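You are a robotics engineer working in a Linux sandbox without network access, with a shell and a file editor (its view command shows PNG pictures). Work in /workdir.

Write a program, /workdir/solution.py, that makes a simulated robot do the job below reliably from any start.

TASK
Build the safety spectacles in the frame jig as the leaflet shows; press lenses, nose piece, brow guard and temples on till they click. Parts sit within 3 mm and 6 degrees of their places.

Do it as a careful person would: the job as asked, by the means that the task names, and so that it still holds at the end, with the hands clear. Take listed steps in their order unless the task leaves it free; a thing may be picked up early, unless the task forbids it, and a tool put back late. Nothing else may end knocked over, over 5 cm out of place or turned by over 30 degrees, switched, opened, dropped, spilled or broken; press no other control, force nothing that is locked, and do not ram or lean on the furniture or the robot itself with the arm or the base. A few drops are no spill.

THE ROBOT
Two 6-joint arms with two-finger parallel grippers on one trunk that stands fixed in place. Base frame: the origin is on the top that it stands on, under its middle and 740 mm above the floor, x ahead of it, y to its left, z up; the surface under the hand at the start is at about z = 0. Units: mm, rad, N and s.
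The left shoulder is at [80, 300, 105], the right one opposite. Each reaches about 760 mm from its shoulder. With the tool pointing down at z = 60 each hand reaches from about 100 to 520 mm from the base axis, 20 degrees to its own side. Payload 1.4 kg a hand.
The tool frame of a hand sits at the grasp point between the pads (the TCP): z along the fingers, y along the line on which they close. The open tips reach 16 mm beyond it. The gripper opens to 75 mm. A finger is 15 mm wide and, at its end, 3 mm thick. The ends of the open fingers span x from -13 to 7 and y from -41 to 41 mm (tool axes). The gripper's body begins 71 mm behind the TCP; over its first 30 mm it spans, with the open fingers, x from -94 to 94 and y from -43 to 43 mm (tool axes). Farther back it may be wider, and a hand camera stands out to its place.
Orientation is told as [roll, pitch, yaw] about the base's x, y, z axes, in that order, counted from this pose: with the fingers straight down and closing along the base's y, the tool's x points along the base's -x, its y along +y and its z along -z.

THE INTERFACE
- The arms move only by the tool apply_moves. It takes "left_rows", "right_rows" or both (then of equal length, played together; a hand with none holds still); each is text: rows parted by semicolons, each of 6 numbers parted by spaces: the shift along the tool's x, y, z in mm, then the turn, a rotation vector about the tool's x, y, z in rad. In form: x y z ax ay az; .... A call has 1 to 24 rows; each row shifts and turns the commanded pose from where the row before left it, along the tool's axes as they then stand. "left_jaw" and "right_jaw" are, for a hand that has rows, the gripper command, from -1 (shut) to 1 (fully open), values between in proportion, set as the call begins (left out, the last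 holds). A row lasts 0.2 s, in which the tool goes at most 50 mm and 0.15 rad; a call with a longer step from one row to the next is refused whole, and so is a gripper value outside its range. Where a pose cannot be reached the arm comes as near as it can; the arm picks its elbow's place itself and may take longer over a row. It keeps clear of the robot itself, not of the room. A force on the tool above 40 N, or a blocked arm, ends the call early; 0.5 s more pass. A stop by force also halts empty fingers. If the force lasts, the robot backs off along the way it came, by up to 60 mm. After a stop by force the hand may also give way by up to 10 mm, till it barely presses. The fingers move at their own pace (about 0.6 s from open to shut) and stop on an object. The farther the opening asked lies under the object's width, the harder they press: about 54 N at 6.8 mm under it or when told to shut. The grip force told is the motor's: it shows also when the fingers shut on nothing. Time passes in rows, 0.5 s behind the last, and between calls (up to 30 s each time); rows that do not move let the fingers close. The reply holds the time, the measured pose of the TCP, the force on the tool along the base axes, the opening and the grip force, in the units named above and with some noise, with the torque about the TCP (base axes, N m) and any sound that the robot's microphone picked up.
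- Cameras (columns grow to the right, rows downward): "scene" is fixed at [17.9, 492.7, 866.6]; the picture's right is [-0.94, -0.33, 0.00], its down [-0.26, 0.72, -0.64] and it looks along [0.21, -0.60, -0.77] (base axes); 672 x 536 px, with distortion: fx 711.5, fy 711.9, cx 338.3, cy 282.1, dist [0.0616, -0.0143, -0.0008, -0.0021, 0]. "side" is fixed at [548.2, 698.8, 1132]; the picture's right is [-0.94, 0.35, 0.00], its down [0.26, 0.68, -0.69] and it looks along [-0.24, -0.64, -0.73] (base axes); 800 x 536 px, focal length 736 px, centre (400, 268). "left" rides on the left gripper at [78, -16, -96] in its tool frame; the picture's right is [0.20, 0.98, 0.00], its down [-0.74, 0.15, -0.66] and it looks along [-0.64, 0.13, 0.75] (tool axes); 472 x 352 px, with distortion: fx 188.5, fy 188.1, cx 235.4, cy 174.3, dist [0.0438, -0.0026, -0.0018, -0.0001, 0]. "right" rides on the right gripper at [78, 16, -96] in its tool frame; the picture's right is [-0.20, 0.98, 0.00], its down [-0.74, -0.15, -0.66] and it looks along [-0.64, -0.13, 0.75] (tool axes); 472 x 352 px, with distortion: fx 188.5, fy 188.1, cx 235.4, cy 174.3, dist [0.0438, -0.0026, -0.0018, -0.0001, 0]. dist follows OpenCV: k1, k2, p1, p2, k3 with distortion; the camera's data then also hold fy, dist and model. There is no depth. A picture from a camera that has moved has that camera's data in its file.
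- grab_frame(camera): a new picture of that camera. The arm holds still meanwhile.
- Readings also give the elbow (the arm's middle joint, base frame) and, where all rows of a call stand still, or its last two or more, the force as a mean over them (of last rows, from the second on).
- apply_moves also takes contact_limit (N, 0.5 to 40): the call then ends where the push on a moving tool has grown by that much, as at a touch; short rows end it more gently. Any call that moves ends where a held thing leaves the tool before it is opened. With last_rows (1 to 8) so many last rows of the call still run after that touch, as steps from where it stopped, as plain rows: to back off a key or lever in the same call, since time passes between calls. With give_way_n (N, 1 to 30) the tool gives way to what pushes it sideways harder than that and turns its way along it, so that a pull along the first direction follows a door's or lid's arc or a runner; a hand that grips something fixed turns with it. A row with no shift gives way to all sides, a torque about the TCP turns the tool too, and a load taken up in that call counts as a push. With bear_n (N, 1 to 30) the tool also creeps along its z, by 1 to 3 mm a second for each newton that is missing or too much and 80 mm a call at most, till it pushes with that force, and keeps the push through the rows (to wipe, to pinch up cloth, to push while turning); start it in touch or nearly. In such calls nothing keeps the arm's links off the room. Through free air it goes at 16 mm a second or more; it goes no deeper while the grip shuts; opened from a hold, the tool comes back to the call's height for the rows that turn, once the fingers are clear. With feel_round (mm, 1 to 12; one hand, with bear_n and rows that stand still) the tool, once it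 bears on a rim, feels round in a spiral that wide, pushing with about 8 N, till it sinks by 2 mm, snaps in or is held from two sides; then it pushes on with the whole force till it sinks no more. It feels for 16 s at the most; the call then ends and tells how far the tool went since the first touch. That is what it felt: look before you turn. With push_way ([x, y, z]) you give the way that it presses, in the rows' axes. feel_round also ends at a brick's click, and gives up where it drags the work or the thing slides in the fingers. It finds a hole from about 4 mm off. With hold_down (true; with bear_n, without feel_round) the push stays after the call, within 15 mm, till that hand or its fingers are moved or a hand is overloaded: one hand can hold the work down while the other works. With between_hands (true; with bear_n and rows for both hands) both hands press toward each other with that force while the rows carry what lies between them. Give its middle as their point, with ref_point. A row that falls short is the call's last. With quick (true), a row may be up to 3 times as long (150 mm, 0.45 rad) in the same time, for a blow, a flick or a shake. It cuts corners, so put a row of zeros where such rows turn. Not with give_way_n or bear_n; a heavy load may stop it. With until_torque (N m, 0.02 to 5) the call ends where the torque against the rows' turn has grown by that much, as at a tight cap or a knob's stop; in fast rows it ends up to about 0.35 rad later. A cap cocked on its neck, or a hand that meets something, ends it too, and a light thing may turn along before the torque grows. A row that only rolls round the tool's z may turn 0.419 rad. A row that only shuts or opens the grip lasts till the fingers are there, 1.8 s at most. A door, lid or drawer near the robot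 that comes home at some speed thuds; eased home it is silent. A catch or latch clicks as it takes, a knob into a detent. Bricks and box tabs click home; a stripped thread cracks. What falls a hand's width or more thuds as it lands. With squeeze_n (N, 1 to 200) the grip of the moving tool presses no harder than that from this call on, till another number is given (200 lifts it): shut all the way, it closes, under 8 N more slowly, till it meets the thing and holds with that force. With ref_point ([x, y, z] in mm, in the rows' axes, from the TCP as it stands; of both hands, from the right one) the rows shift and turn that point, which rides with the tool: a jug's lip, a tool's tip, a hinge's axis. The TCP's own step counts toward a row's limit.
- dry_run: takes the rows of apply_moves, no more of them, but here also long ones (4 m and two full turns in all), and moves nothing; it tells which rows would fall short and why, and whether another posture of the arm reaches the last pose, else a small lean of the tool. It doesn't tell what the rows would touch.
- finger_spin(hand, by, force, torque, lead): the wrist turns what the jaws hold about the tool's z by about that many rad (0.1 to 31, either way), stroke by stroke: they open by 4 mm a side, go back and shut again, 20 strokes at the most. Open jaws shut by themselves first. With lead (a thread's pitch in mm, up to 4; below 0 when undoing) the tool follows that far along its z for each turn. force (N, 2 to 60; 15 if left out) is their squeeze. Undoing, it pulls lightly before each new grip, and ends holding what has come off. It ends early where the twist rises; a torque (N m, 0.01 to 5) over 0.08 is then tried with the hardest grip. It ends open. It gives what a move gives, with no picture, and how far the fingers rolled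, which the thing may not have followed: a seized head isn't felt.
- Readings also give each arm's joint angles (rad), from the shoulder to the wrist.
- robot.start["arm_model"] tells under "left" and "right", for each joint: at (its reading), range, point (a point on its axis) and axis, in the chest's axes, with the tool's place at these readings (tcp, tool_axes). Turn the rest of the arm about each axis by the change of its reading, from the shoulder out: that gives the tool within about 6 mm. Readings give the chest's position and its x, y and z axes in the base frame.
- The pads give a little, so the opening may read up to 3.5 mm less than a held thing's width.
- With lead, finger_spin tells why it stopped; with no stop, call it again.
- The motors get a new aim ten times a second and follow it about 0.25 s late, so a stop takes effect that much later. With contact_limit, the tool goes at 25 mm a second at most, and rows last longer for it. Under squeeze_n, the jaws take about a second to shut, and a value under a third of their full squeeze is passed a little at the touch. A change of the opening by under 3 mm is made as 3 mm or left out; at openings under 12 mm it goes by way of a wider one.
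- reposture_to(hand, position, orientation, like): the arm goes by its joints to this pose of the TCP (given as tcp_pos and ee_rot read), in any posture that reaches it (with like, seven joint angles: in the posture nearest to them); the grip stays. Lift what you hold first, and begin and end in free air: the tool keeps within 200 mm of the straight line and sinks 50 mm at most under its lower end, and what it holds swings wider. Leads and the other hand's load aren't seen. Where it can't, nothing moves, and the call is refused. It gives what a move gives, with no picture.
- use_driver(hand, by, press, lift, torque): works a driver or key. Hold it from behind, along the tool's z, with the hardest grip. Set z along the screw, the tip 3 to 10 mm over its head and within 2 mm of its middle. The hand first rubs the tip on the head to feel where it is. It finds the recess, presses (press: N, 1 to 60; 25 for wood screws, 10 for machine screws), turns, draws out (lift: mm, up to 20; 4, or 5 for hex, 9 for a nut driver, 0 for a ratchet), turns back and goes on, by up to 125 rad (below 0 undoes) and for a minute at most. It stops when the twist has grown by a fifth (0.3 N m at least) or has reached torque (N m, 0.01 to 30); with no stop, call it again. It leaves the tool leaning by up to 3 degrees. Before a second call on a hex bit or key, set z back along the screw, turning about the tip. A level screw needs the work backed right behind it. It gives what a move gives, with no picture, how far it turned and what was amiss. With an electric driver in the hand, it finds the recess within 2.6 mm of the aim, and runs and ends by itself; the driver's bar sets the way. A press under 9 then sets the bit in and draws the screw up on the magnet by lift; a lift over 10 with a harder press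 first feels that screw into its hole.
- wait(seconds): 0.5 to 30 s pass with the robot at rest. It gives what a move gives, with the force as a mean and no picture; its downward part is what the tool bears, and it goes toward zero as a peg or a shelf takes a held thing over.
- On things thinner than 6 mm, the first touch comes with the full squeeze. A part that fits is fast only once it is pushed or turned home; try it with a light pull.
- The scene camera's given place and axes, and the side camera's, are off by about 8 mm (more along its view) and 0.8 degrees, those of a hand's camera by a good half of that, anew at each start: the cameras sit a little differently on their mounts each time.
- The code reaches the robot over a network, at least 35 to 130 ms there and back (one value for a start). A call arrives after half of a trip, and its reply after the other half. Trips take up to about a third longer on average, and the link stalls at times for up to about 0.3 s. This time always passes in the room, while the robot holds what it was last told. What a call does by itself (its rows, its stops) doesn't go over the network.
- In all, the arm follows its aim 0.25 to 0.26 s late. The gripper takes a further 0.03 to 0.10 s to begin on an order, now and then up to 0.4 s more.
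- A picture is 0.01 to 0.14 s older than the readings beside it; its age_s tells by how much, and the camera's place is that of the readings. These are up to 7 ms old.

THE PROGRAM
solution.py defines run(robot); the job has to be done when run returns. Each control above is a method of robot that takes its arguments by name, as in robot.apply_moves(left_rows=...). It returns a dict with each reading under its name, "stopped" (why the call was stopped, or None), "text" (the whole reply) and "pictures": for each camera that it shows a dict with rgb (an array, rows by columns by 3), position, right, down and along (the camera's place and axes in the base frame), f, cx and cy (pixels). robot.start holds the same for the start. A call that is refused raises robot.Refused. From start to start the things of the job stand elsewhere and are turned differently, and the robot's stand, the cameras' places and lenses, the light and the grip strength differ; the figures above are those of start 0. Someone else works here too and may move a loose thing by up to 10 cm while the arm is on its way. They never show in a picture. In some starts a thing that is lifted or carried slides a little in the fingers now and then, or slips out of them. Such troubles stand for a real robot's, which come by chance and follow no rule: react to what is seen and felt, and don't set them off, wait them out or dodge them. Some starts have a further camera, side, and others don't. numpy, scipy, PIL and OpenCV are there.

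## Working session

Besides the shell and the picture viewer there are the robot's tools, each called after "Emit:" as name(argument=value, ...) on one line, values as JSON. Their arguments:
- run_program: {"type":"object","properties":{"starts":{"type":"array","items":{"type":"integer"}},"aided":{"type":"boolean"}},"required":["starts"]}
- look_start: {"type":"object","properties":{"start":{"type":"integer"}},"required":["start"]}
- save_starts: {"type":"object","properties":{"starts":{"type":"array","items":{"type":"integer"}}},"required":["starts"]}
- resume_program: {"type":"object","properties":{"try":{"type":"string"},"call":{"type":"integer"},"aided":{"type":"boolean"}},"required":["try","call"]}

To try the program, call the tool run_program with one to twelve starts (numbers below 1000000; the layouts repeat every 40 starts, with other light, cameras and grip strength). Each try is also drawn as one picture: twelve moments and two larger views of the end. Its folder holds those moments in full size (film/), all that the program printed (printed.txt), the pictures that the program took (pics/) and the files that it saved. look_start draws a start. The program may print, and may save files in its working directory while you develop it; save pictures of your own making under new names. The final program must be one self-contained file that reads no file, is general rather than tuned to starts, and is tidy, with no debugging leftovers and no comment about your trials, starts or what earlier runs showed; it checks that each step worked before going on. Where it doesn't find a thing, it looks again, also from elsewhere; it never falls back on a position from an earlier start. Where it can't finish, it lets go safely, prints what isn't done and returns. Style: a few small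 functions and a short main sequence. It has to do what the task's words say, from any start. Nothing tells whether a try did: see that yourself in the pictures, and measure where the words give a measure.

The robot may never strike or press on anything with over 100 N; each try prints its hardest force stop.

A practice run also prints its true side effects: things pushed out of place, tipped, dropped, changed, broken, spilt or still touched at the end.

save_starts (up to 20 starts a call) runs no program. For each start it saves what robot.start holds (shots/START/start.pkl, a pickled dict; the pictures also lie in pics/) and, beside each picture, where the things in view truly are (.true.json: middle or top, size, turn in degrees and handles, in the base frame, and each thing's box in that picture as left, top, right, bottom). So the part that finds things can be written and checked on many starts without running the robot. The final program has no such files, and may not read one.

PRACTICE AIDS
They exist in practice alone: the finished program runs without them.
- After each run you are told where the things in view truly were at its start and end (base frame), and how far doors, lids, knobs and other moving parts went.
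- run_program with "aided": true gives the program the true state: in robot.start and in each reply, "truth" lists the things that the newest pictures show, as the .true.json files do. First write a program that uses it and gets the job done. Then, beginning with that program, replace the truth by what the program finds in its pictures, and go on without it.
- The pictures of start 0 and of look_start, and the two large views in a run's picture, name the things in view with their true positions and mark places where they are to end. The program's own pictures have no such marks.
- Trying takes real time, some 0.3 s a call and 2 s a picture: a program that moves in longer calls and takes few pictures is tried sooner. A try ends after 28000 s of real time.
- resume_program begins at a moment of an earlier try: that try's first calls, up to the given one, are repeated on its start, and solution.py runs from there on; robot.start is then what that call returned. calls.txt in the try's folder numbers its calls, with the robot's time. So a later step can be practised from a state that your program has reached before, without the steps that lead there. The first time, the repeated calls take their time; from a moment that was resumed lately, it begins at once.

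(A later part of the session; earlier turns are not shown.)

View /workdir/v/s.png

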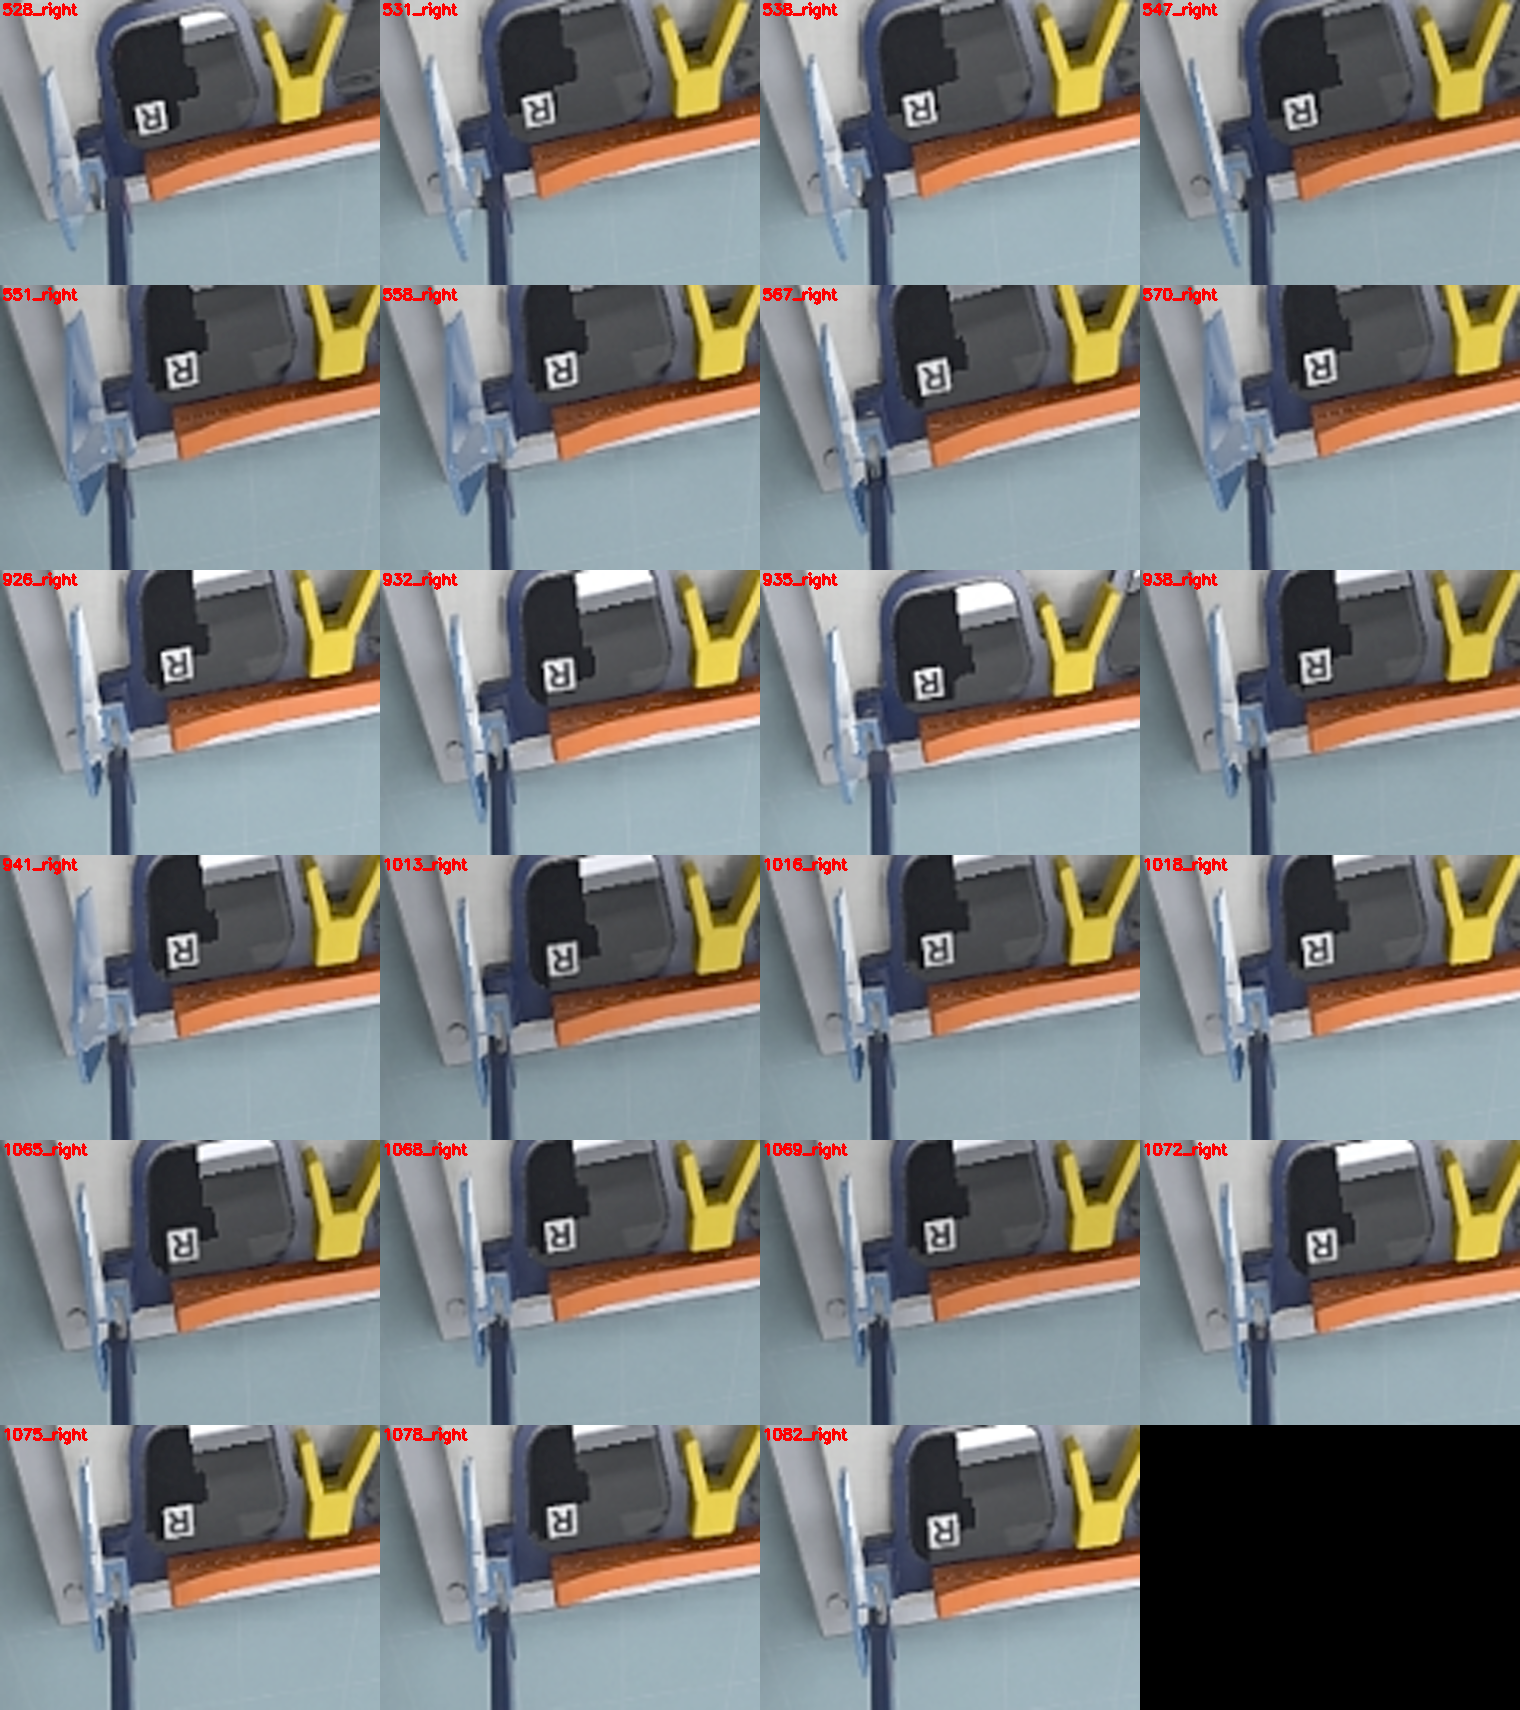

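```bash
cd /workdir && wc -l src/*.py && cat src/e_bench.py
```

```text
    77 src/a_geo.py
   151 src/b_shapes.py
   273 src/c_vision.py
   305 src/d_arm.py
   280 src/e_bench.py
   444 src/f_look.py
   697 src/g_job.py
  2227 total


# ---------------------------------------------------------------- parts

# The tool's pose in the part's frame, the part's width there, and by how much the fingers come at it askew.
Grip = namedtuple("Grip", "tool width cost skew", defaults=[np.eye(4)])
ACROSS_X, ACROSS_Y, ACROSS_Z = turn(z=90) @ DOWN, DOWN, turn(x=90) @ DOWN
UPRIGHT, UPSIDE_DOWN = [np.eye(4)], [turn(y=180)]
ROUGH, DIAGONAL = 20, 40  # the costs of a grip that only serves to move a part, and of one on its corners
ON_EDGE, ON_SIDE = [turn(x=90), turn(x=-90)], [turn(y=90), turn(y=-90)]


def block(*sides):
    return prism(oblong(*sides[:4]), *sides[4:])


def boxes(solids, place):
    """Each solid's bounding box, as the way into its frame and its half sizes."""
    corners = [np.vstack(solid[0]) for solid in solids]
    return [(inv(place @ shift(*(each.min(0) + each.max(0)) / 2)), np.ptp(each, axis=0) / 2) for each in corners]


def clearance(blocks, centres, radii=0):
    """How far each row of balls stays from the boxes."""
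    room = np.full(centres.shape[:-2], np.inf)
    for inward, half in blocks:
        outside = np.abs(carry(inward, centres)) - half
        distance = norm(np.maximum(outside, 0), axis=-1) + np.minimum(outside.max(-1), 0)
        room = np.minimum(room, (distance - radii).min(-1))
    return room


def on_table(shape, place):
    return shift(z=-carry(place, shape.points)[:, 2].min()) @ place


def pinches(shape, point, facing, width, cost, pitches=range(0, 360, 10)):
    """The grips with the fingertips at a point in which nothing wider comes between the fingers."""
    for pitch, roll in product(pitches, (0, 180)):
        tool = shift(*point) @ facing @ turn(y=pitch) @ turn(z=roll) @ inv(TIPS)
        x, y, z = carry(inv(tool), shape.points).T
        between = (z < 17) & (x < 8) & (x > 0.86 * (z - 16) - 5.5)
        if (np.abs(y[between]) < width / 2 + 0.8).all() and (z > -52).all():
            yield Grip(tool, width, cost)


class Part:
    """A part and its seat in the frame.

    Its feet meet the peg or rim at entry mm over the seat, and it is on once they have sunk from there by sink.
    A low part is then pressed on its crown. spots tell where it may be pinched, turns how it may lie, stages how it
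    may be set down to be taken anew, and stand is the board that it waits on.
    """

    def __init__(self, name, shape, seat, entry, sink, spots, turns, stages=(), feet=((0, 0, 0),), crown=None,
                 stand=(), squeeze=200, clicks=True):
        self.name, self.shape, self.seat, self.entry, self.sink = name, shape, shift(*seat), entry, sink
        self.feet, self.crown, self.stand, self.squeeze, self.clicks = feet, crown, stand, squeeze, clicks
        self.rests, self.stages = ([on_table(shape, each) for each in ways] for ways in (turns, stages))
        self.place = self.last_at = None  # last_at: the point on the table over which it was last known to be
        self.heading = None  # how it is turned on its board, where the board tells that better than its outline
        self.fitted = self.handled = self.lost = False
        self.jammed = False  # it was pressed where it lies and did not click
        self.misses = 0  # picks in a row that have failed
        self.tried = []  # where beside its seat it has been set down in the present grip
        self.grips = [grip for spot in spots for grip in pinches(shape, *spot)]

    def middle(self):
        return carry(self.place, self.shape.middle)

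    def stands(self):
        """Whether it is still on its board."""
        return bool(self.stand) and not self.handled

    def ways_to_lie(self):
        on_stand = [shift(z=-self.stand[0][0][0][0, 2])] if self.stand else []
        return on_stand if self.stands() else on_stand + self.rests

    def settled(self, place):
        """The nearest pose in which it lies in one of its ways, at its own level if that is plainly higher."""
        free = self.heading is None or not self.stands()
        rests = [(flat(place @ inv(rest)) if free else self.heading) @ rest for rest in self.ways_to_lie()]
        rest = min(rests, key=lambda rest: sum(apart(rest, place)))
        off = carry(place, self.shape.middle) - carry(rest, self.shape.middle)
        return shift(*off * [1, 1, off[2] > 5 and not self.stands()]) @ rest


def lens(name, shape, side):
    spots = [((x * side, 0, z), ACROSS_Y, 35.8, x / 20 + z / 4) for x in (5, 8) for z in (2.3, 3)]
    spots += [((x * side, 0, 3), ACROSS_Y, 35.8, ROUGH) for x in (-6, 0, 13)]
    spots += [((x, 0, 3), ACROSS_Z, 6, ROUGH) for x in (-14, 14)]
    spots += [((0, 0, 3), turn(z=5 * side) @ ACROSS_X, 47, ROUGH + 3)]
    feet = [(x * side, -17.8, 0) for x in (-9, 14)]
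    stand = [block(-46, 46, -42, 150, -20, -12), block(-11, 11, -11, 11, -12, -1)]
    return Part(name, shape, (35 * side, -2.85, 24.2), 1.7, 0, spots, UPRIGHT + UPSIDE_DOWN, UPRIGHT, feet, 5.6, stand)


def nose_piece():
    spots = [((0, y, z), ACROSS_X, 12, abs(z - 5) / 3 + y / 2) for y in (0, 2, 4) for z in (5, 7)]
    spots += [((x, y, 6), ACROSS_Z, 12, ROUGH + abs(x) / 2) for x, y in ((0, -2), (0, 2), (8, -15), (-8, -15))]
    spots += [((0, -14, z), ACROSS_X, 22.8, ROUGH + 1) for z in (4, 8)]
    for yaw, y in product(range(15, 180, 15), (-6, -1, 4)):
        points = carry(turn(z=-yaw), NOSE.points)
        span = points[np.abs(points[:, 1] - y) < 6, 0]
        middle = carry(turn(z=yaw), ((span.min() + span.max()) / 2, y, 5))
        width, pitches = np.ptp(span), (-30, -15, 0, 15, 30, 180)
        spots.append((middle, turn(z=yaw) @ ACROSS_X, width, DIAGONAL + width / 10, pitches))
    turns = UPRIGHT + [turn(x=-90), turn(y=90) @ turn(z=-12), turn(y=-90) @ turn(z=12)]
    return Part("nose piece", NOSE, (0, 6.8, 26.85), 6.15, 2, spots, turns, turns + UPSIDE_DOWN, crown=12, squeeze=16)


def brow_guard():
    spots = [((x, 0, 6), ACROSS_Y, 8, abs(abs(x) - 22) / 10) for x in (-42, -27, -22, 22, 27, 42)]
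    spots += [((x, y, 6.4), ACROSS_Z, 12.8, 1) for x in (-8, 0, 8) for y in (-1.5, 1.5)]
    turns = UPRIGHT + UPSIDE_DOWN + ON_EDGE
    return Part("brow guard", GUARD, (0, 21, 26.85), 5.15, 2.2, spots, turns, (), [(-30, 0, 0), (30, 0, 0)], 12.3)


PEG = [block(-46, 46, -40, 40, -8, 0), block(-1.3, 1.3, -3, 3, 0, 12)]


def shield(name, shape, side):
    spots = [((5 * side, y, z), ACROSS_X, 1.6, cost)
             for y, z, cost in ((-2, 26, 0), (-8, 18, 1), (-20, 10, 2), (-27, 7, ROUGH), (0, 36, ROUGH))]
    spots += [((5 * side, -13.6, 5), ACROSS_Y, 41.1, ROUGH + 4), ((4.5 * side, 2, 21), ACROSS_Z, 42, ROUGH),
              ((side, 0, 2.8), ACROSS_Z, 5.6, ROUGH), ((side, 0, 2.8), ACROSS_Y, 11.7, ROUGH)]
    on_collar = turn(y=-90 * side) @ twist(np.eye(4), np.array([0, 0, 0, 0, -0.183, -0.204]) * side)
    turns = UPRIGHT + [turn(y=90 * side), on_collar, turn(y=-8 * side) @ turn(x=-90)]
    return Part(name, shape, (69 * side, 15, 37.5), 20.5, 5, spots, turns, UPRIGHT, stand=PEG, clicks=False)


def temple(name, side):
    spots = [((0, 0, z), ACROSS_X, 4.2, cost)
             for z, cost in ((45, 0), (60, 0.75), (22, ROUGH), (32, ROUGH), (70, ROUGH))]
    spots += [((0, 0, z), ACROSS_Y, 12.3 - z / 12.4, ROUGH) for z in (22, 32, 45, 60, 70)]
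    spots += [((0, 0, z), ACROSS_Y, width, ROUGH + 4) for z, width in ((7, 11.4), (85, 7.2))]
    spots += [((0, 0, z), ACROSS_X, width, ROUGH + 4) for z, width in ((7, 6.2), (85, 5.6))]
    return Part(name, TEMPLE, (69 * side, 15, 44.5), 13.5, 5, spots, ON_SIDE + [turn(x=-91.5), turn(x=83)], stand=PEG)


def all_parts():
    """The parts in the leaflet's order."""
    return [lens("right lens", RIGHT_LENS, 1), lens("left lens", LEFT_LENS, -1), nose_piece(), brow_guard(),
            shield("right shield", RIGHT_SHIELD, 1), shield("left shield", LEFT_SHIELD, -1),
            temple("right temple", 1), temple("left temple", -1)]


# ---------------------------------------------------------------- the bench

# Fixed things around the frame, in its axes.
HINGE = [block(64.5, 73.7, 6.2, 25, 26, 37.5), block(67.7, 70.3, 12.1, 17.9, 37, 58), block(28, 32, 19, 23, 26, 32)]
JIG = [block(-98, 98, -47, 47, 0, 7), block(-82, 82, -32, 32, 7, 22), block(-78, 78, -29, 29, 22, 26.8),
       block(-1.6, 1.6, 4, 9.6, 26, 33)]
JIG_STOPS = [block(31, 45, -34, -25.3, 8, 26.8), block(-45, -31, -34, -25.3, 8, 26.8)]
ROOM = [block(-2000, 2000, -2000, 2000, -100, 0), block(-2000, 2000, 390, 500, 0, 900),
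        block(330, 500, -2000, 2000, 0, 900),
        block(-900, -330, -150, 400, 0, 45), block(-900, -330, 185, 400, 0, 280)]
LEAFLET = boxes([block(-260, 260, -2, 330, -200, 0)], shift(y=186) @ turn(x=54))
UNSEEN = [block(105, 600, -200, 200, 0, 135), block(-600, -105, -200, 200, 0, 135)]
UNKNOWN = [block(0, 900, -900, 900, -100, 135), block(520, 900, -900, 900, 0, 280), block(0, 900, -600, -415, 0, 900)]
BASES = [block(22, 98, 198, 402, 0, 12), block(22, 98, 262, 338, 0, 70)]
BASES += mirrored(BASES, 1)
MAST = [block(-30, 70, -50, 50, 0, 110), block(-10, 50, -30, 30, 0, 900)]


def between_bodies(body, other):
    """How far each pose of one arm's balls stays from the other arm's."""
    (centres, radii), ((fixed,), sizes) = body, other
    big = sizes > 10
    balls = norm(centres[:, :, None] - fixed[big], axis=3) - sizes[big]
    points = cKDTree(fixed[~big]).query(centres, distance_upper_bound=120)[0] - 3
    return (np.minimum(balls.min(2), points) - radii).min(1)


class Bench:
    """The two arms and what is known of the things around them."""

    def __init__(self, robot):
        self.robot, self.right, self.left = robot, Arm(robot, "right"), Arm(robot, "left")
        self.right.other, self.left.other = self.left, self.right
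        self.parts = all_parts()
        self.frame = None
        self.unseen = UNSEEN  # where tall things may stand that are not yet found
        self.stands = {}
        self.dice = np.random.default_rng(0)

    def twins(self, part):
        return [twin for twin in self.parts if twin is not part and twin.shape.paint is part.shape.paint]

    def note(self, part, place):
        part.place = place
        if part.stands() and place is not None:
            self.stands[part] = boxes(part.stand, place)

    def note_frame(self, place):
        self.frame = place
        for part in self.parts:
            part.place = place @ part.seat if part.fitted else part.place

    def blocks(self, without=None):
        if self.frame is None:
            return boxes(MAST + UNKNOWN, np.eye(4))
        blocks = boxes(JIG + ROOM + HINGE + mirrored(HINGE) + self.unseen, self.frame)
        blocks += boxes(MAST + BASES[::2], np.eye(4)) + sum(self.stands.values(), [])
        blocks += [(inward @ inv(self.frame), half) for inward, half in LEAFLET]
        for part in self.parts:
            if part.place is not None and part is not without:
                blocks += boxes(part.shape.solids, part.place)
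            if part.lost and part is not without:  # it may have dropped onto its seat
                blocks += boxes(part.shape.solids, self.frame @ part.seat)
        return blocks

    def room(self, arm, angles, opening, without=None, other=None):
        """How far the arm stays from the things, from itself and from the other arm, for rows of joint angles."""
        centres, radii = arm.body(angles, opening, arm.load is not without)
        own = (norm(centres[:, 15:, None] - centres[:, None, :6], axis=3).min(2) - radii[15:]).min(1) - LINK_RADIUS
        other = other or arm.other.body(arm.other.angles(), arm.other.opening())
        return np.min([clearance(self.blocks(without), centres[:, 3:], radii[3:]), own - 6,
                       between_bodies((centres, radii), other)], 0)

    def route(self, arm, goal, opening, narrow=0):
        """Joint angles at the corners of a clear way to the goal. Ways branch out from both ends till two join.

        For so many mm from an end, the way may be as narrow as that end; then it has to widen.
        """
        start, dice = arm.angles(), self.dice
        ends, tips = self.room(arm, [start, goal], opening) - 1, arm.chain([start, goal])[0][:, None, :3, 3]

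        def clear(one, other):
            way = np.array(arm.between(one, other, 12))
            beyond = np.maximum(norm(arm.chain(way)[0][:, :3, 3] - tips, axis=2) - narrow, 0)
            need = np.minimum((ends[:, None] + 0.15 * beyond).min(0), 16)
            return all((self.room(arm, way[k::4], opening) >= need[k::4]).all() for k in (2, 0, 1, 3) if k < len(way))

        if clear(start, goal):
            return [start, goal]
        trees, exits = ([[start]], [[goal]]), [list(dice.permutation(arm.ways_out(end))) for end in (start, goal)]
        for side in (0, 1) * 250:
            ways, onward = trees[side], trees[1 - side]
            way = ways[0 if exits[side] else dice.integers(len(ways))]
            lift = dice.uniform([-0.3, -1, -0.7, -0.7, -0.4, -0.4], [0.3, 0.2, 0.7, 0.7, 0.4, 0.4])
            step = (lift + dice.uniform(0, 1, 6) ** 2 * (onward[0][0] - way[-1])) * dice.uniform(0.1, 1)
            corner = exits[side].pop() if exits[side] else arm.within_limits(way[-1] + step)
            if clear(way[-1], corner):
                ways.append(way + [corner])
                for rest in sorted(onward, key=lambda rest: norm(rest[-1] - corner) * dice.uniform(1, 2))[:3]:
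                    if clear(corner, rest[-1]):
                        return (ways[-1] + rest[::-1])[::1 - 2 * side]
        if narrow < 100:
            return self.route(arm, goal, opening, narrow + 55)
        raise NoWay(f"no clear way for the {arm.side} arm")

    def travel(self, arm, goal):
        corners, rows = self.route(arm, goal, arm.opening()), []
        for start, end in zip(corners, corners[1:]):
            past = end + arm.drag(end) * np.clip((end - start) / 0.02, -1, 1)
            rows += arm.between(start, past, 32) + [past] if (end != start).any() or not rows else []
        arm.play(rows)
        arm.synced = False

    def open(self, arm, opening):
        """Opens the empty fingers, higher up if they would meet something here."""
        for _ in range(3):
            if min(self.room(arm, [arm.angles()], each)[0] for each in np.linspace(arm.opening(), opening, 9)) > 6:
                break
            arm.rise(15)
        arm.jaws(opening)

    def parking(self, arm):
        """Joint angles at which an arm is out of the other's way and out of the cameras' view."""
        options = np.array([(swing, 0.1, 1.2, 0.8, np.pi / 2, 0) for swing in (-0.5, -0.25, 0, 0.1)])
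        centres, radii = arm.body(options, 75, loaded=False)
        return options[np.argmax(np.minimum(clearance(self.blocks(), centres[:, 7:], radii[7:]), 30))]

    def parked(self, arm):
        return arm.body(self.parking(arm), 75, loaded=False)

    def park(self, arm):
        if np.abs(self.parking(arm) - arm.angles()).max() > 0.1:
            self.travel(arm, self.parking(arm))
```

```bash
cd /workdir && cat src/g_job.py | head -420
```

```text
# ---------------------------------------------------------------- taking parts

def usable(bench, arm, part, place, grips, lift, slack):
    """The cost of each grip in which the arm can hold the part at a place and lift it; inf where it can't."""
    costs, widths = np.full(len(grips), np.inf), np.array([grip.width for grip in grips])
    tools = place @ np.array([grip.tool @ grip.skew for grip in grips]).reshape(-1, 4, 4)
    steep = np.flatnonzero(tools[:, 2, 2] < -0.3)
    if len(steep):
        (low, spare), (high, high_spare) = arm.solve(tools[steep]), arm.solve(shift(z=lift) @ tools[steep])
        spare = np.minimum(spare, high_spare)
        for width in set(widths[steep][spare > 0.05]):
            alike = (widths[steep] == width) & (spare > 0.05)
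            way, other = np.linspace(low[alike], high[alike], 3).reshape(-1, 6), bench.parked(arm.other)
            clear = np.minimum(bench.room(arm, way, width + slack, part, other).reshape(3, -1).min(0),
                               bench.room(arm, low[alike], width + 2, part, other) + 0.5)
            costs[steep[alike]] = np.where(clear > 0.5, 0.1 / spare[alike] + 5 / clear, np.inf)
    return costs + [grip.cost for grip in grips] + 5 * np.arccos(np.clip(-tools[:, 2, 2], -1, 1))


def seat_costs(bench, part, grips):
    place = bench.frame @ part.seat @ shift(z=min(part.entry, 2))
    costs, fine = np.full(len(grips), np.inf), [k for k, grip in enumerate(grips) if grip.cost < ROUGH]
    squared = [grips[k]._replace(skew=np.eye(4)) for k in fine]
    costs[fine] = usable(bench, bench.right, part, place, squared, part.entry + 14, 4)
    return costs


def table_costs(bench, part, place, grips):
    return usable(bench, bench.right, part, place, grips, 25, 10)


def widest(bench, arm, tool, width, part, need, stray=0):
    """The widest opening about a part that leaves the room needed, also if the hand strays by a share of the slack.

    Nothing may lie between the fingers and the part. After picks that failed, the opening is kept narrower.
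    """
    for slack in (40, 28, 18, 12)[np.clip(part.misses - 1, 0, 2):]:
        angles = arm.solve([shift(*step * [1, 1, 0]) @ tool for step in around(stray * slack)])[0]
        sweep = [bench.room(arm, angles[:1], width + each, part)[0] for each in range(12, slack, 7)]
        if bench.room(arm, angles, width + slack, part).min() > need and min(sweep, default=1) > 0:
            return width + slack
    return width + 8


def close_on(arm, part, place, grip):
    held = inv(arm.tool()) @ place
    arm.jaws(0, part.squeeze)
    print("  closed", arm.robot.n, arm.side, arm.opening(), "miss", fmt(inv(held), grip.tool))  #D
    if not 0.4 * grip.width < arm.opening() < grip.width + 3:
        arm.jaws(grip.width + 14)
        arm.glide(arm.tool() @ shift(z=-25))
        raise Trouble(f"the fingers missed the {part.name}")
    squared = slid(held, -gap(held @ grip.tool @ TIPS, TIPS) * [0, 1, 0, 1, 0, 1])
    arm.load, arm.grip, arm.held, part.tried = part, Grip(grip.tool, arm.opening(), grip.cost), squared, []


def look_again(bench, part, depth):
    """Corrects a part's place from where the right hand is; its height is known within depth."""
    view, doubts = bench.right.look(), doubt([3, 3, depth], [0.7, 0.7, 2])
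    fit = refit(bench, view, part, part.place, doubts)
    if fit.qualities.max() < 0.5:
        fit = max(fit, refit(bench, view, part, part.place, doubts * [2, 2, 1, 1, 1, 1], 7), key=lambda fit: fit.score)
    if fit.qualities.max() < 0.3 or apart(fit.place, part.place)[0] > 13:
        raise Trouble(f"the {part.name} is not where it was")
    part.place = fit.place


def feel_top(arm, part, tool):
    """Corrects the height of a flat part by touching its top with the shut fingertips."""
    top, tip, opening = carry(part.place, UP * part.crown / 2) + UP * part.crown / 2, lowest_tip(tool), arm.opening()
    aside = ((tool @ tip)[:3, 3] - top) * [1, 1, 0]
    top += aside * min(1, 6 / norm(aside)) * (part.shape is not NOSE)  # a lens pressed farther out would tip over
    arm.jaws(0)
    arm.glide(arm.tool(arm.hover(shift(*top - (tool @ tip)[:3, 3]) @ tool, tip, 8)))
    found = arm.feel(tip, top[2] + 1, top[2] - 8)
    rise = arm.level(tip) + FLEX + 1.5 * (part.shape is NOSE) - top[2]  # the nose piece is soft
    print("  top", arm.robot.n, found, round(rise, 2))  #D
    arm.land(tip, top[2] + rise + 10)
    arm.jaws(opening)
    if not found:
        raise Trouble(f"the {part.name} is not to be felt")
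    part.place, arm.synced = shift(z=rise) @ part.place, False


def pick(bench, part, grip):
    """Takes a part up from where it lies. At one that has fallen, the fingertips feel their way down."""
    arm, tool, part.misses = bench.right, grip.tool @ grip.skew, part.misses + 1
    flat_top = part.crown and part.shape is not GUARD and abs(part.place[2, 2]) > 0.98
    print("  pick", part.name, (tool @ TIPS)[:3, 3], "z", (part.place @ tool)[:3, 2], "y", (part.place @ tool)[:3, 1], round(grip.width, 1))  #D
    bench.open(arm, widest(bench, arm, part.place @ tool, grip.width, part, 0.3, 0.25))
    bench.travel(arm, arm.hover(part.place @ tool, TIPS, 25))
    look_again(bench, part, 1)
    if flat_top:
        feel_top(arm, part, part.place @ tool)
    arm.nudge(arm.hover(part.place @ tool, TIPS, 11))
    look_again(bench, part, 0.1 if flat_top else 1)
    tips = part.place @ tool @ TIPS
    arm.line_up(TIPS, tips, 0.7)
    if part.handled and part.shape not in (NOSE, GUARD) and not flat_top:
        arm.feel(TIPS, tips[2, 3], tips[2, 3] - 2)
    else:
        arm.settle(TIPS, (part.place @ grip.tool @ TIPS)[2, 3])
    if arm.level(TIPS) > tips[2, 3] + 3.5:
        raise Trouble(f"the hand is held up over the {part.name}")
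    place, part.handled = part.place, True
    close_on(arm, part, place, grip)
    part.place, part.misses, part.jammed = None, 0, False
    if snapped_in(bench, part, place):
        return withdraw(bench, part)
    arm.rise(25)


def let_go(bench, arm):
    part, arm.load, width = arm.load, None, arm.opening()
    opening = min(widest(bench, arm, arm.tool(), width, part, 3), 75)
    arm.jaws(opening)
    if arm.opening() < opening - 1.2:  # the fingers are wedged between things and would lift them
        arm.jaws(max(arm.opening() - 3.2, width + 1))


def put_down(bench, arm, place):
    part = arm.load
    bench.travel(arm, arm.reach(shift(z=25) @ place @ inv(arm.held)))
    arm.glide(arm.tool(arm.hover(place @ inv(arm.held), arm.held, 8)))
    arm.feel(arm.held, place[2, 3], place[2, 3] - 10)
    part.place, part.last_at = part.settled(arm.tool() @ arm.held), place[:3, 3] * [1, 1, 0]
    let_go(bench, arm)
    arm.rise(25)


def free_places(bench, arm, part, rest):
    """Poses of a part, in a rest, on free table before an arm."""
    base, dice = np.r_[arm.pivots[0, :2], 0], bench.dice
    blocks = [box for box in bench.blocks(part) if box[1][:2].min() < 1000]
    for _ in range(300):
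        point = base + carry(turn(z=dice.uniform(-50, 75) * -np.sign(base[1])), (dice.uniform(200, 400), 0, 0))
        place = shift(*point) @ turn(z=dice.uniform(0, 360)) @ rest
        if clearance(blocks, carry(place, part.shape.points[::10])) > 30:
            yield place


def set_aside(bench, arm):
    """Sets a hand's load down on free table, with the fingers over it; if possible before the right arm."""
    part, grip = arm.load, arm.grip._replace(tool=inv(arm.held))
    rest = DOWN @ arm.held
    rest = shift(z=-min(carry(rest, part.shape.points)[:, 2].min(), -18)) @ rest
    for before in (bench.right, arm):
        for place in free_places(bench, before, part, rest):
            if usable(bench, arm, part, place, [grip], 25, 10)[0] < np.inf:
                return put_down(bench, arm, place)
    raise Trouble(f"no room to set the {part.name} down")


def leaning(grip, rest):
    """A rest, leaning a little if the fingers then come more from above, so that a part drops into it; or None."""
    tool = rest @ grip.tool
    pitch = np.degrees(np.arctan2(tool[2, 0], -tool[2, 2]))
    lean = np.sign(pitch) * np.clip(abs(pitch) - 25, 0, 30 if rest[2, 2] > 0.9 else 16)
    if abs(pitch - lean) < (36 if rest[2, 2] > 0.9 else 46) and abs(tool[2, 1]) < 0.3:
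        return twist(rest, np.r_[0, 0, 0, -np.radians(lean) * tool[:3, 1]])
    return None


def stages(part, wanted):
    """The rests in which a part may be set down, each with the grips that lead on from there to a wanted one."""
    for rest in part.stages:
        yield rest, wanted
        wanted = wanted + [grip for grip in part.grips if leaning(grip, rest) is not None]


def spare_place(bench, part, grip, rest, wanted):
    """A pose on free table where the right hand can let the part drop into a rest for a wanted grip, or None."""
    options, lean = [], leaning(grip, rest)
    for place in free_places(bench, bench.right, part, rest) if lean is not None else ():
        release = on_table(part.shape, place @ inv(rest) @ lean)
        cost = table_costs(bench, part, shift(z=1) @ release, [grip])[0]
        cost += 2 * table_costs(bench, part, place, wanted).min() if cost < np.inf else 0
        options += [(cost, release)] if cost < np.inf else []
        if len(options) > 4:
            break
    return min(options, key=lambda option: option[0])[1] if options else None


MEETING = [240, -80, 130], [360, 50, 210]  # corners of the space in which parts pass from hand to hand


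def passing_costs(given, grips, need):
    """The cost of passing a part from a grip to each of some others; inf unless the hands stay so many mm apart."""
    points, radii = (np.concatenate(each) for each in zip(hand_balls(given.width), hand_balls(given.width + 12)))
    giving, rooms = (points[None], radii), np.full(len(grips), np.inf)
    tools = inv(given.tool) @ np.array([grip.tool for grip in grips]).reshape(-1, 4, 4)
    for width, (slack, back) in product({grip.width for grip in grips}, ((24, 20), (24, 0), (0, 0))):
        alike, (points, radii) = np.array([grip.width == width for grip in grips]), hand_balls(width + slack)
        room = between_bodies((carry(tools[alike] @ shift(z=-back), points), radii), giving)
        rooms[alike] = np.minimum(rooms[alike], room)
    head_on = np.clip(-tools[:, 2, 2], 0, 1)
    return np.where(rooms > need, 40 / np.maximum(rooms, need) + 3 * head_on ** 2, np.inf)


def standoff(part, grip):
    """The step back from a grip that takes the fingers clear of the part."""
    x, _, z = carry(inv(grip.tool @ TIPS), part.shape.points).T
    return shift(z=min(z[abs(x) < 25].min(initial=0) - 12, -35))


def meeting(bench, part, giver, given, grip):
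    """The giver's joint angles at which the other hand can well take the part in a grip, or None."""
    taker, dice = giver.other, bench.dice
    hands = [(arm, each.tool @ back) for arm, each in ((giver, given), (taker, grip))
             for back in (np.eye(4), standoff(part, each))]
    turns = Rotation.random(1500, random_state=dice).as_matrix()
    places = np.array([pose(axes, dice.uniform(*MEETING)) for axes in turns])
    places = places[np.argsort(-np.min([(places @ tool)[:, :3, 2] @ (np.mean(MEETING, 0) - arm.pivots[0] - 500 * UP)
                                        for arm, tool in hands], 0))[:300]]
    for enough in (0.35, 0.25, 0.2, 0.12):
        (giving, _, taking, waiting), spares = zip(*(arm.solve(places @ tool) for arm, tool in hands))
        spare = np.min([*spares, 1.6 - giving[:, 0], 1.6 - waiting[:, 0]], 0)  # swung farther, an arm is by the mast
        best = np.argsort(-spare)[:10]
        for k in best[spare[best] > enough]:
            bare = giver.body(giving[k], given.width + 12, loaded=False)
            if (bench.room(taker, [taking[k], waiting[k]], grip.width + 24, part, bare).min() > 3
                    and bench.room(giver, [giving[k]], given.width, part, bench.parked(taker))[0] > 10):
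                return giving[k]
            spare[k] = 0
        places = np.array([twist(places[k], dice.normal(0, doubt(20, 14)) * share)
                           for k in np.argsort(-spare)[:10] for share in np.linspace(0, 1.2, 15)])
        places[:, :3, 3] = np.clip(places[:, :3, 3], *MEETING)
    return None


def relays(part, wanted):
    """The grips of the left hand from which the right one can take over in a wanted grip, with the cost of that."""
    grips = [grip._replace(tool=grip.tool @ shift(z=3 * (part.shape is TEMPLE))) for grip in part.grips]
    costs = np.min([passing_costs(grip, grips, 8) for grip in wanted[::len(wanted) // 6 + 1]], 0)
    return [grip._replace(cost=grip.cost - ROUGH * (grip.cost >= ROUGH) + cost)
            for grip, cost in zip(grips, costs) if cost < np.inf]


def next_pass(bench, part, giver, given, chain, need):
    """The other hand's grip, so many mm clear of the given one, and the giver's joint angles for it; or None.

    The chain holds the grips to choose from, for each hand in its turn; the part must be able to pass through it all.
    """
    grips, *onward = chain
    costs = passing_costs(given, grips, need) + [grip.cost + bench.dice.uniform(0, 1) for grip in grips]
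    options = [grips[k] for k in np.argsort(costs) if costs[k] < np.inf]
    for grip in (4 * options)[:25] if need < 8 else options[:25 if onward else 4]:
        angles = meeting(bench, part, giver, given, grip)
        if angles is not None and (not onward or next_pass(bench, part, giver.other, grip, onward, 8)):
            return grip, angles
    return None


def passing_grip(bench, part, grips, wanted):
    """The one of some ranked grips from which the part is best passed to the left hand and back, or None."""
    onward = relays(part, wanted) if grips else []
    costs = [(passing_costs(grip, onward, 8) + [each.cost for each in onward]).min(initial=np.inf) + rank / 10
             for rank, grip in enumerate(grips[:24])]
    options = [grips[k] for k in np.argsort(costs) if costs[k] < np.inf][:8]
    return next((grip for grip in options if next_pass(bench, part, bench.right, grip, [onward, wanted], 8)), None)


def hand_over(bench, part, giver, wanted):
    taker, chain = giver.other, [wanted] if giver is bench.left else [relays(part, wanted), wanted]
    given = giver.grip._replace(tool=inv(giver.held))
    grip, angles = next_pass(bench, part, giver, given, chain, 3) or (None, None)
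    if grip is None:
        raise Trouble(f"no way to pass the {part.name} from hand to hand")
    print("  pass", taker.side, (grip.tool @ TIPS)[:3, 3], "z", grip.tool[:3, 2], "x", grip.tool[:3, 0], passing_costs(giver.grip._replace(tool=inv(giver.held)), [grip], 0.1))  #D
    bench.travel(giver, angles)
    bench.open(taker, grip.width + 24)
    bench.travel(taker, taker.reach(giver.tool() @ giver.held @ grip.tool @ standoff(part, grip)))
    for back, mm in ((14, 6), (0, 2), (0, 1.5)):
        sight_hands(bench, part, giver, mm, mm / 4)
        taker.glide(giver.tool() @ giver.held @ grip.tool @ shift(z=-back), 5)
    close_on(taker, part, giver.tool() @ giver.held, grip)
    let_go(bench, giver)
    giver.glide(giver.tool() @ standoff(part, given))
    bench.park(giver)


def table_turn(bench, part, grip, wanted):
    """Where the part could be set down from a grip to be taken anew, or None."""
    places = (spare_place(bench, part, grip, rest, onward) for rest, onward in stages(part, wanted))
    return next((place for place in places if place is not None), None)


def askew(grips, place):
    """The steeper of some grips, held off a little and turned one way or another: the fingers square the part."""
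    skews = [(TIPS @ turn(x=lean, z=spin) @ shift(z=-back) @ inv(TIPS), np.hypot(lean, spin) / 6 + back)
             for lean, spin, back in product((-14, 0, 14), (-16, 0, 16), (1.5, 3))]
    return [grip._replace(skew=skew, cost=grip.cost + cost)
            for grip in grips if (place @ grip.tool)[2, 2] < -0.8 for skew, cost in skews]


def ranked(bench, part, grips, costs):
    """The usable grips, best first. After picks that failed, chance has a say."""
    costs = costs + bench.dice.uniform(0, 3 * part.misses, len(costs))
    return [grips[k] for k in np.argsort(costs) if costs[k] < np.inf]


def first_grip(bench, part, wanted):
    """The best grip on the part as it lies: one that suits its seat, else one that leads to a wanted one, or None."""
    square = [grip for grip in part.grips if grip.cost < DIAGONAL]
    for grips in (square, askew(square, part.place), part.grips, askew(part.grips, part.place)):
        costs = table_costs(bench, part, part.place, grips)
        later = seat_costs(bench, part, grips)
        print(part.name, "grips", len(grips), np.isfinite(later).sum(), np.isfinite(costs).sum(), "best", (costs / 2 + later).min(initial=99))  #D
        for grip in ranked(bench, part, grips, costs / 2 + later):
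            return grip
        grips = ranked(bench, part, grips, costs)
        for rest, onward in stages(part, wanted):
            able = [grip for grip in grips if leaning(grip, rest) is not None]
            for grip in sorted(able, key=lambda grip: (leaning(grip, rest) @ grip.tool)[2, 2] > -0.8)[:8]:
                if spare_place(bench, part, grip, rest, onward) is not None:
                    return grip
        if grip := passing_grip(bench, part, grips, wanted):
            return grip
    return None


def drag_plan(bench, part):
    """How the shut fingertips could touch a part and drag it to where it can be gripped in more ways; or None."""
    def along(way):
        return [shift(*way * share) @ part.place for share in (1, 0.6, 0.3, 0)]

    def is_free(way):
        return clearance(bench.blocks(part), carry(np.array(along(way)[:3]), part.shape.points) + 3 * UP).min() > 0

    def grips_after(way):
        return np.isfinite(table_costs(bench, part, along(way)[0], part.grips)).sum() * bench.dice.uniform(1, 2)

    inmost = min(((grip.tool @ TIPS)[:3, 3] for grip in part.grips), key=lambda spot: norm(spot - part.shape.middle))
    top = inv(part.place) @ shift(*carry(part.place, inmost) + UP)
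    touches = [Grip(top @ turn(z=yaw) @ turn(x=roll, y=pitch) @ DOWN @ inv(TIPS), 0, 0)
               for yaw, roll, pitch in product(range(0, 360, 15), (-25, 0, 25), range(-45, 50, 15))]
    costs = usable(bench, bench.right, part, part.place, touches, 25, 0)
    touches = [touches[k] for k in np.argsort(costs)[:30] if costs[k] < np.inf]
    ways = [carry(turn(z=yaw), (length, 0, 0)) for yaw, length in product(range(0, 360, 30), (35, 70))] * bool(touches)
    ways = [way for way in ways if is_free(way)]
    print("  drag options", np.isfinite(costs).sum(), len(ways))  #D
    for way in sorted(ways, key=grips_after, reverse=True):
        costs = sum(usable(bench, bench.right, part, place, touches, 25, 0) for place in along(way))
        if costs.min() < np.inf:
            return touches[np.argmin(costs)].tool, way
    return None


def drag_out(bench, part):
    """Drags a part away from where it can't be gripped."""
    arm, (touch, way) = bench.right, drag_plan(bench, part) or (None, None)
    if touch is None:
        raise Trouble(f"no way to grip the {part.name}")
    print("  drag", way, (part.place @ touch)[:3, 2])  #D
    arm.jaws(0)
    bench.travel(arm, arm.hover(part.place @ touch, TIPS, 20))
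    look_again(bench, part, 1)
    arm.nudge(arm.hover(part.place @ touch, TIPS, 14))
    tips, part.handled = part.place @ touch @ TIPS, True
    arm.line_up(TIPS, tips, 1)
    arm.feel(TIPS, tips[2, 3] + 6, tips[2, 3] - 4)
    stroke = [shift(*way * share - 8 * UP) @ arm.tool() for share in np.linspace(0, 1.1, 16)]
    arm.play(arm.solve(stroke, arm.angles())[0])
    part.place = shift(*(arm.tool() @ TIPS - tips)[:2, 3]) @ part.place
    arm.rise(25)


def snapped_in(bench, part, place):
    return bench.right.clicks > 0 and apart(place, bench.frame @ part.seat)[0] < 8


def lies_on_seat(bench, part):
    """Whether a loose part lies on its seat so that it need not be gripped; a temple is pressed home in the grip."""
    step = gap(part.place, bench.frame @ part.seat @ shift(z=2 * part.clicks))
    near = norm(step[:2]) < 2.5 and abs(step[2]) < 3.5 and norm(step[3:5]) < 0.16 and abs(step[5]) < 0.07
    return snapped_in(bench, part, part.place) or near and not (part.jammed or part.shape is TEMPLE)


def take_up(bench, part, wanted):
    """Finds a loose part and picks it up, unless it lies on its seat."""
    locate(bench, part)
    part.place = socket_down(bench, part) if part.shape is NOSE else part.place
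    part.fitted, part.lost = lies_on_seat(bench, part), False
    if part.fitted:
        part.place, bench.right.grip = bench.frame @ part.seat, wanted[0]
    elif grip := first_grip(bench, part, wanted):
        pick(bench, part, grip)
    else:
        drag_out(bench, part)


def fetch(bench, part):
    """Gets the part onto its seat, or into the right hand in a grip that suits its seat."""
    right, at_seat = bench.right, seat_costs(bench, part, part.grips)
    wanted = [part.grips[k]._replace(cost=at_seat[k]) for k in np.argsort(at_seat) if at_seat[k] < at_seat.min() + 2.5]
    for _ in range(10 * bool(wanted)):
        if part.fitted or right.load and seat_costs(bench, part, [right.grip])[0] < np.inf:
            return
        if bench.left.load:
            hand_over(bench, part, bench.left, wanted)
        elif not right.load:
            take_up(bench, part, wanted)
        elif (place := table_turn(bench, part, right.grip._replace(tool=inv(right.held)), wanted)) is not None:
            put_down(bench, right, place)
        else:
            hand_over(bench, part, right, wanted)
    raise Trouble(f"no grip on the {part.name} that suits its seat")


# ---------------------------------------------------------------- fitting parts

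def offset(bench, part):
    """How far the held part is beside its seat, and how high its feet are over it."""
    local = inv(bench.frame @ part.seat) @ bench.right.tool() @ bench.right.held
    return local[:2, 3], carry(local, part.feet)[:, 2]


def likeliest(bench, part):
```

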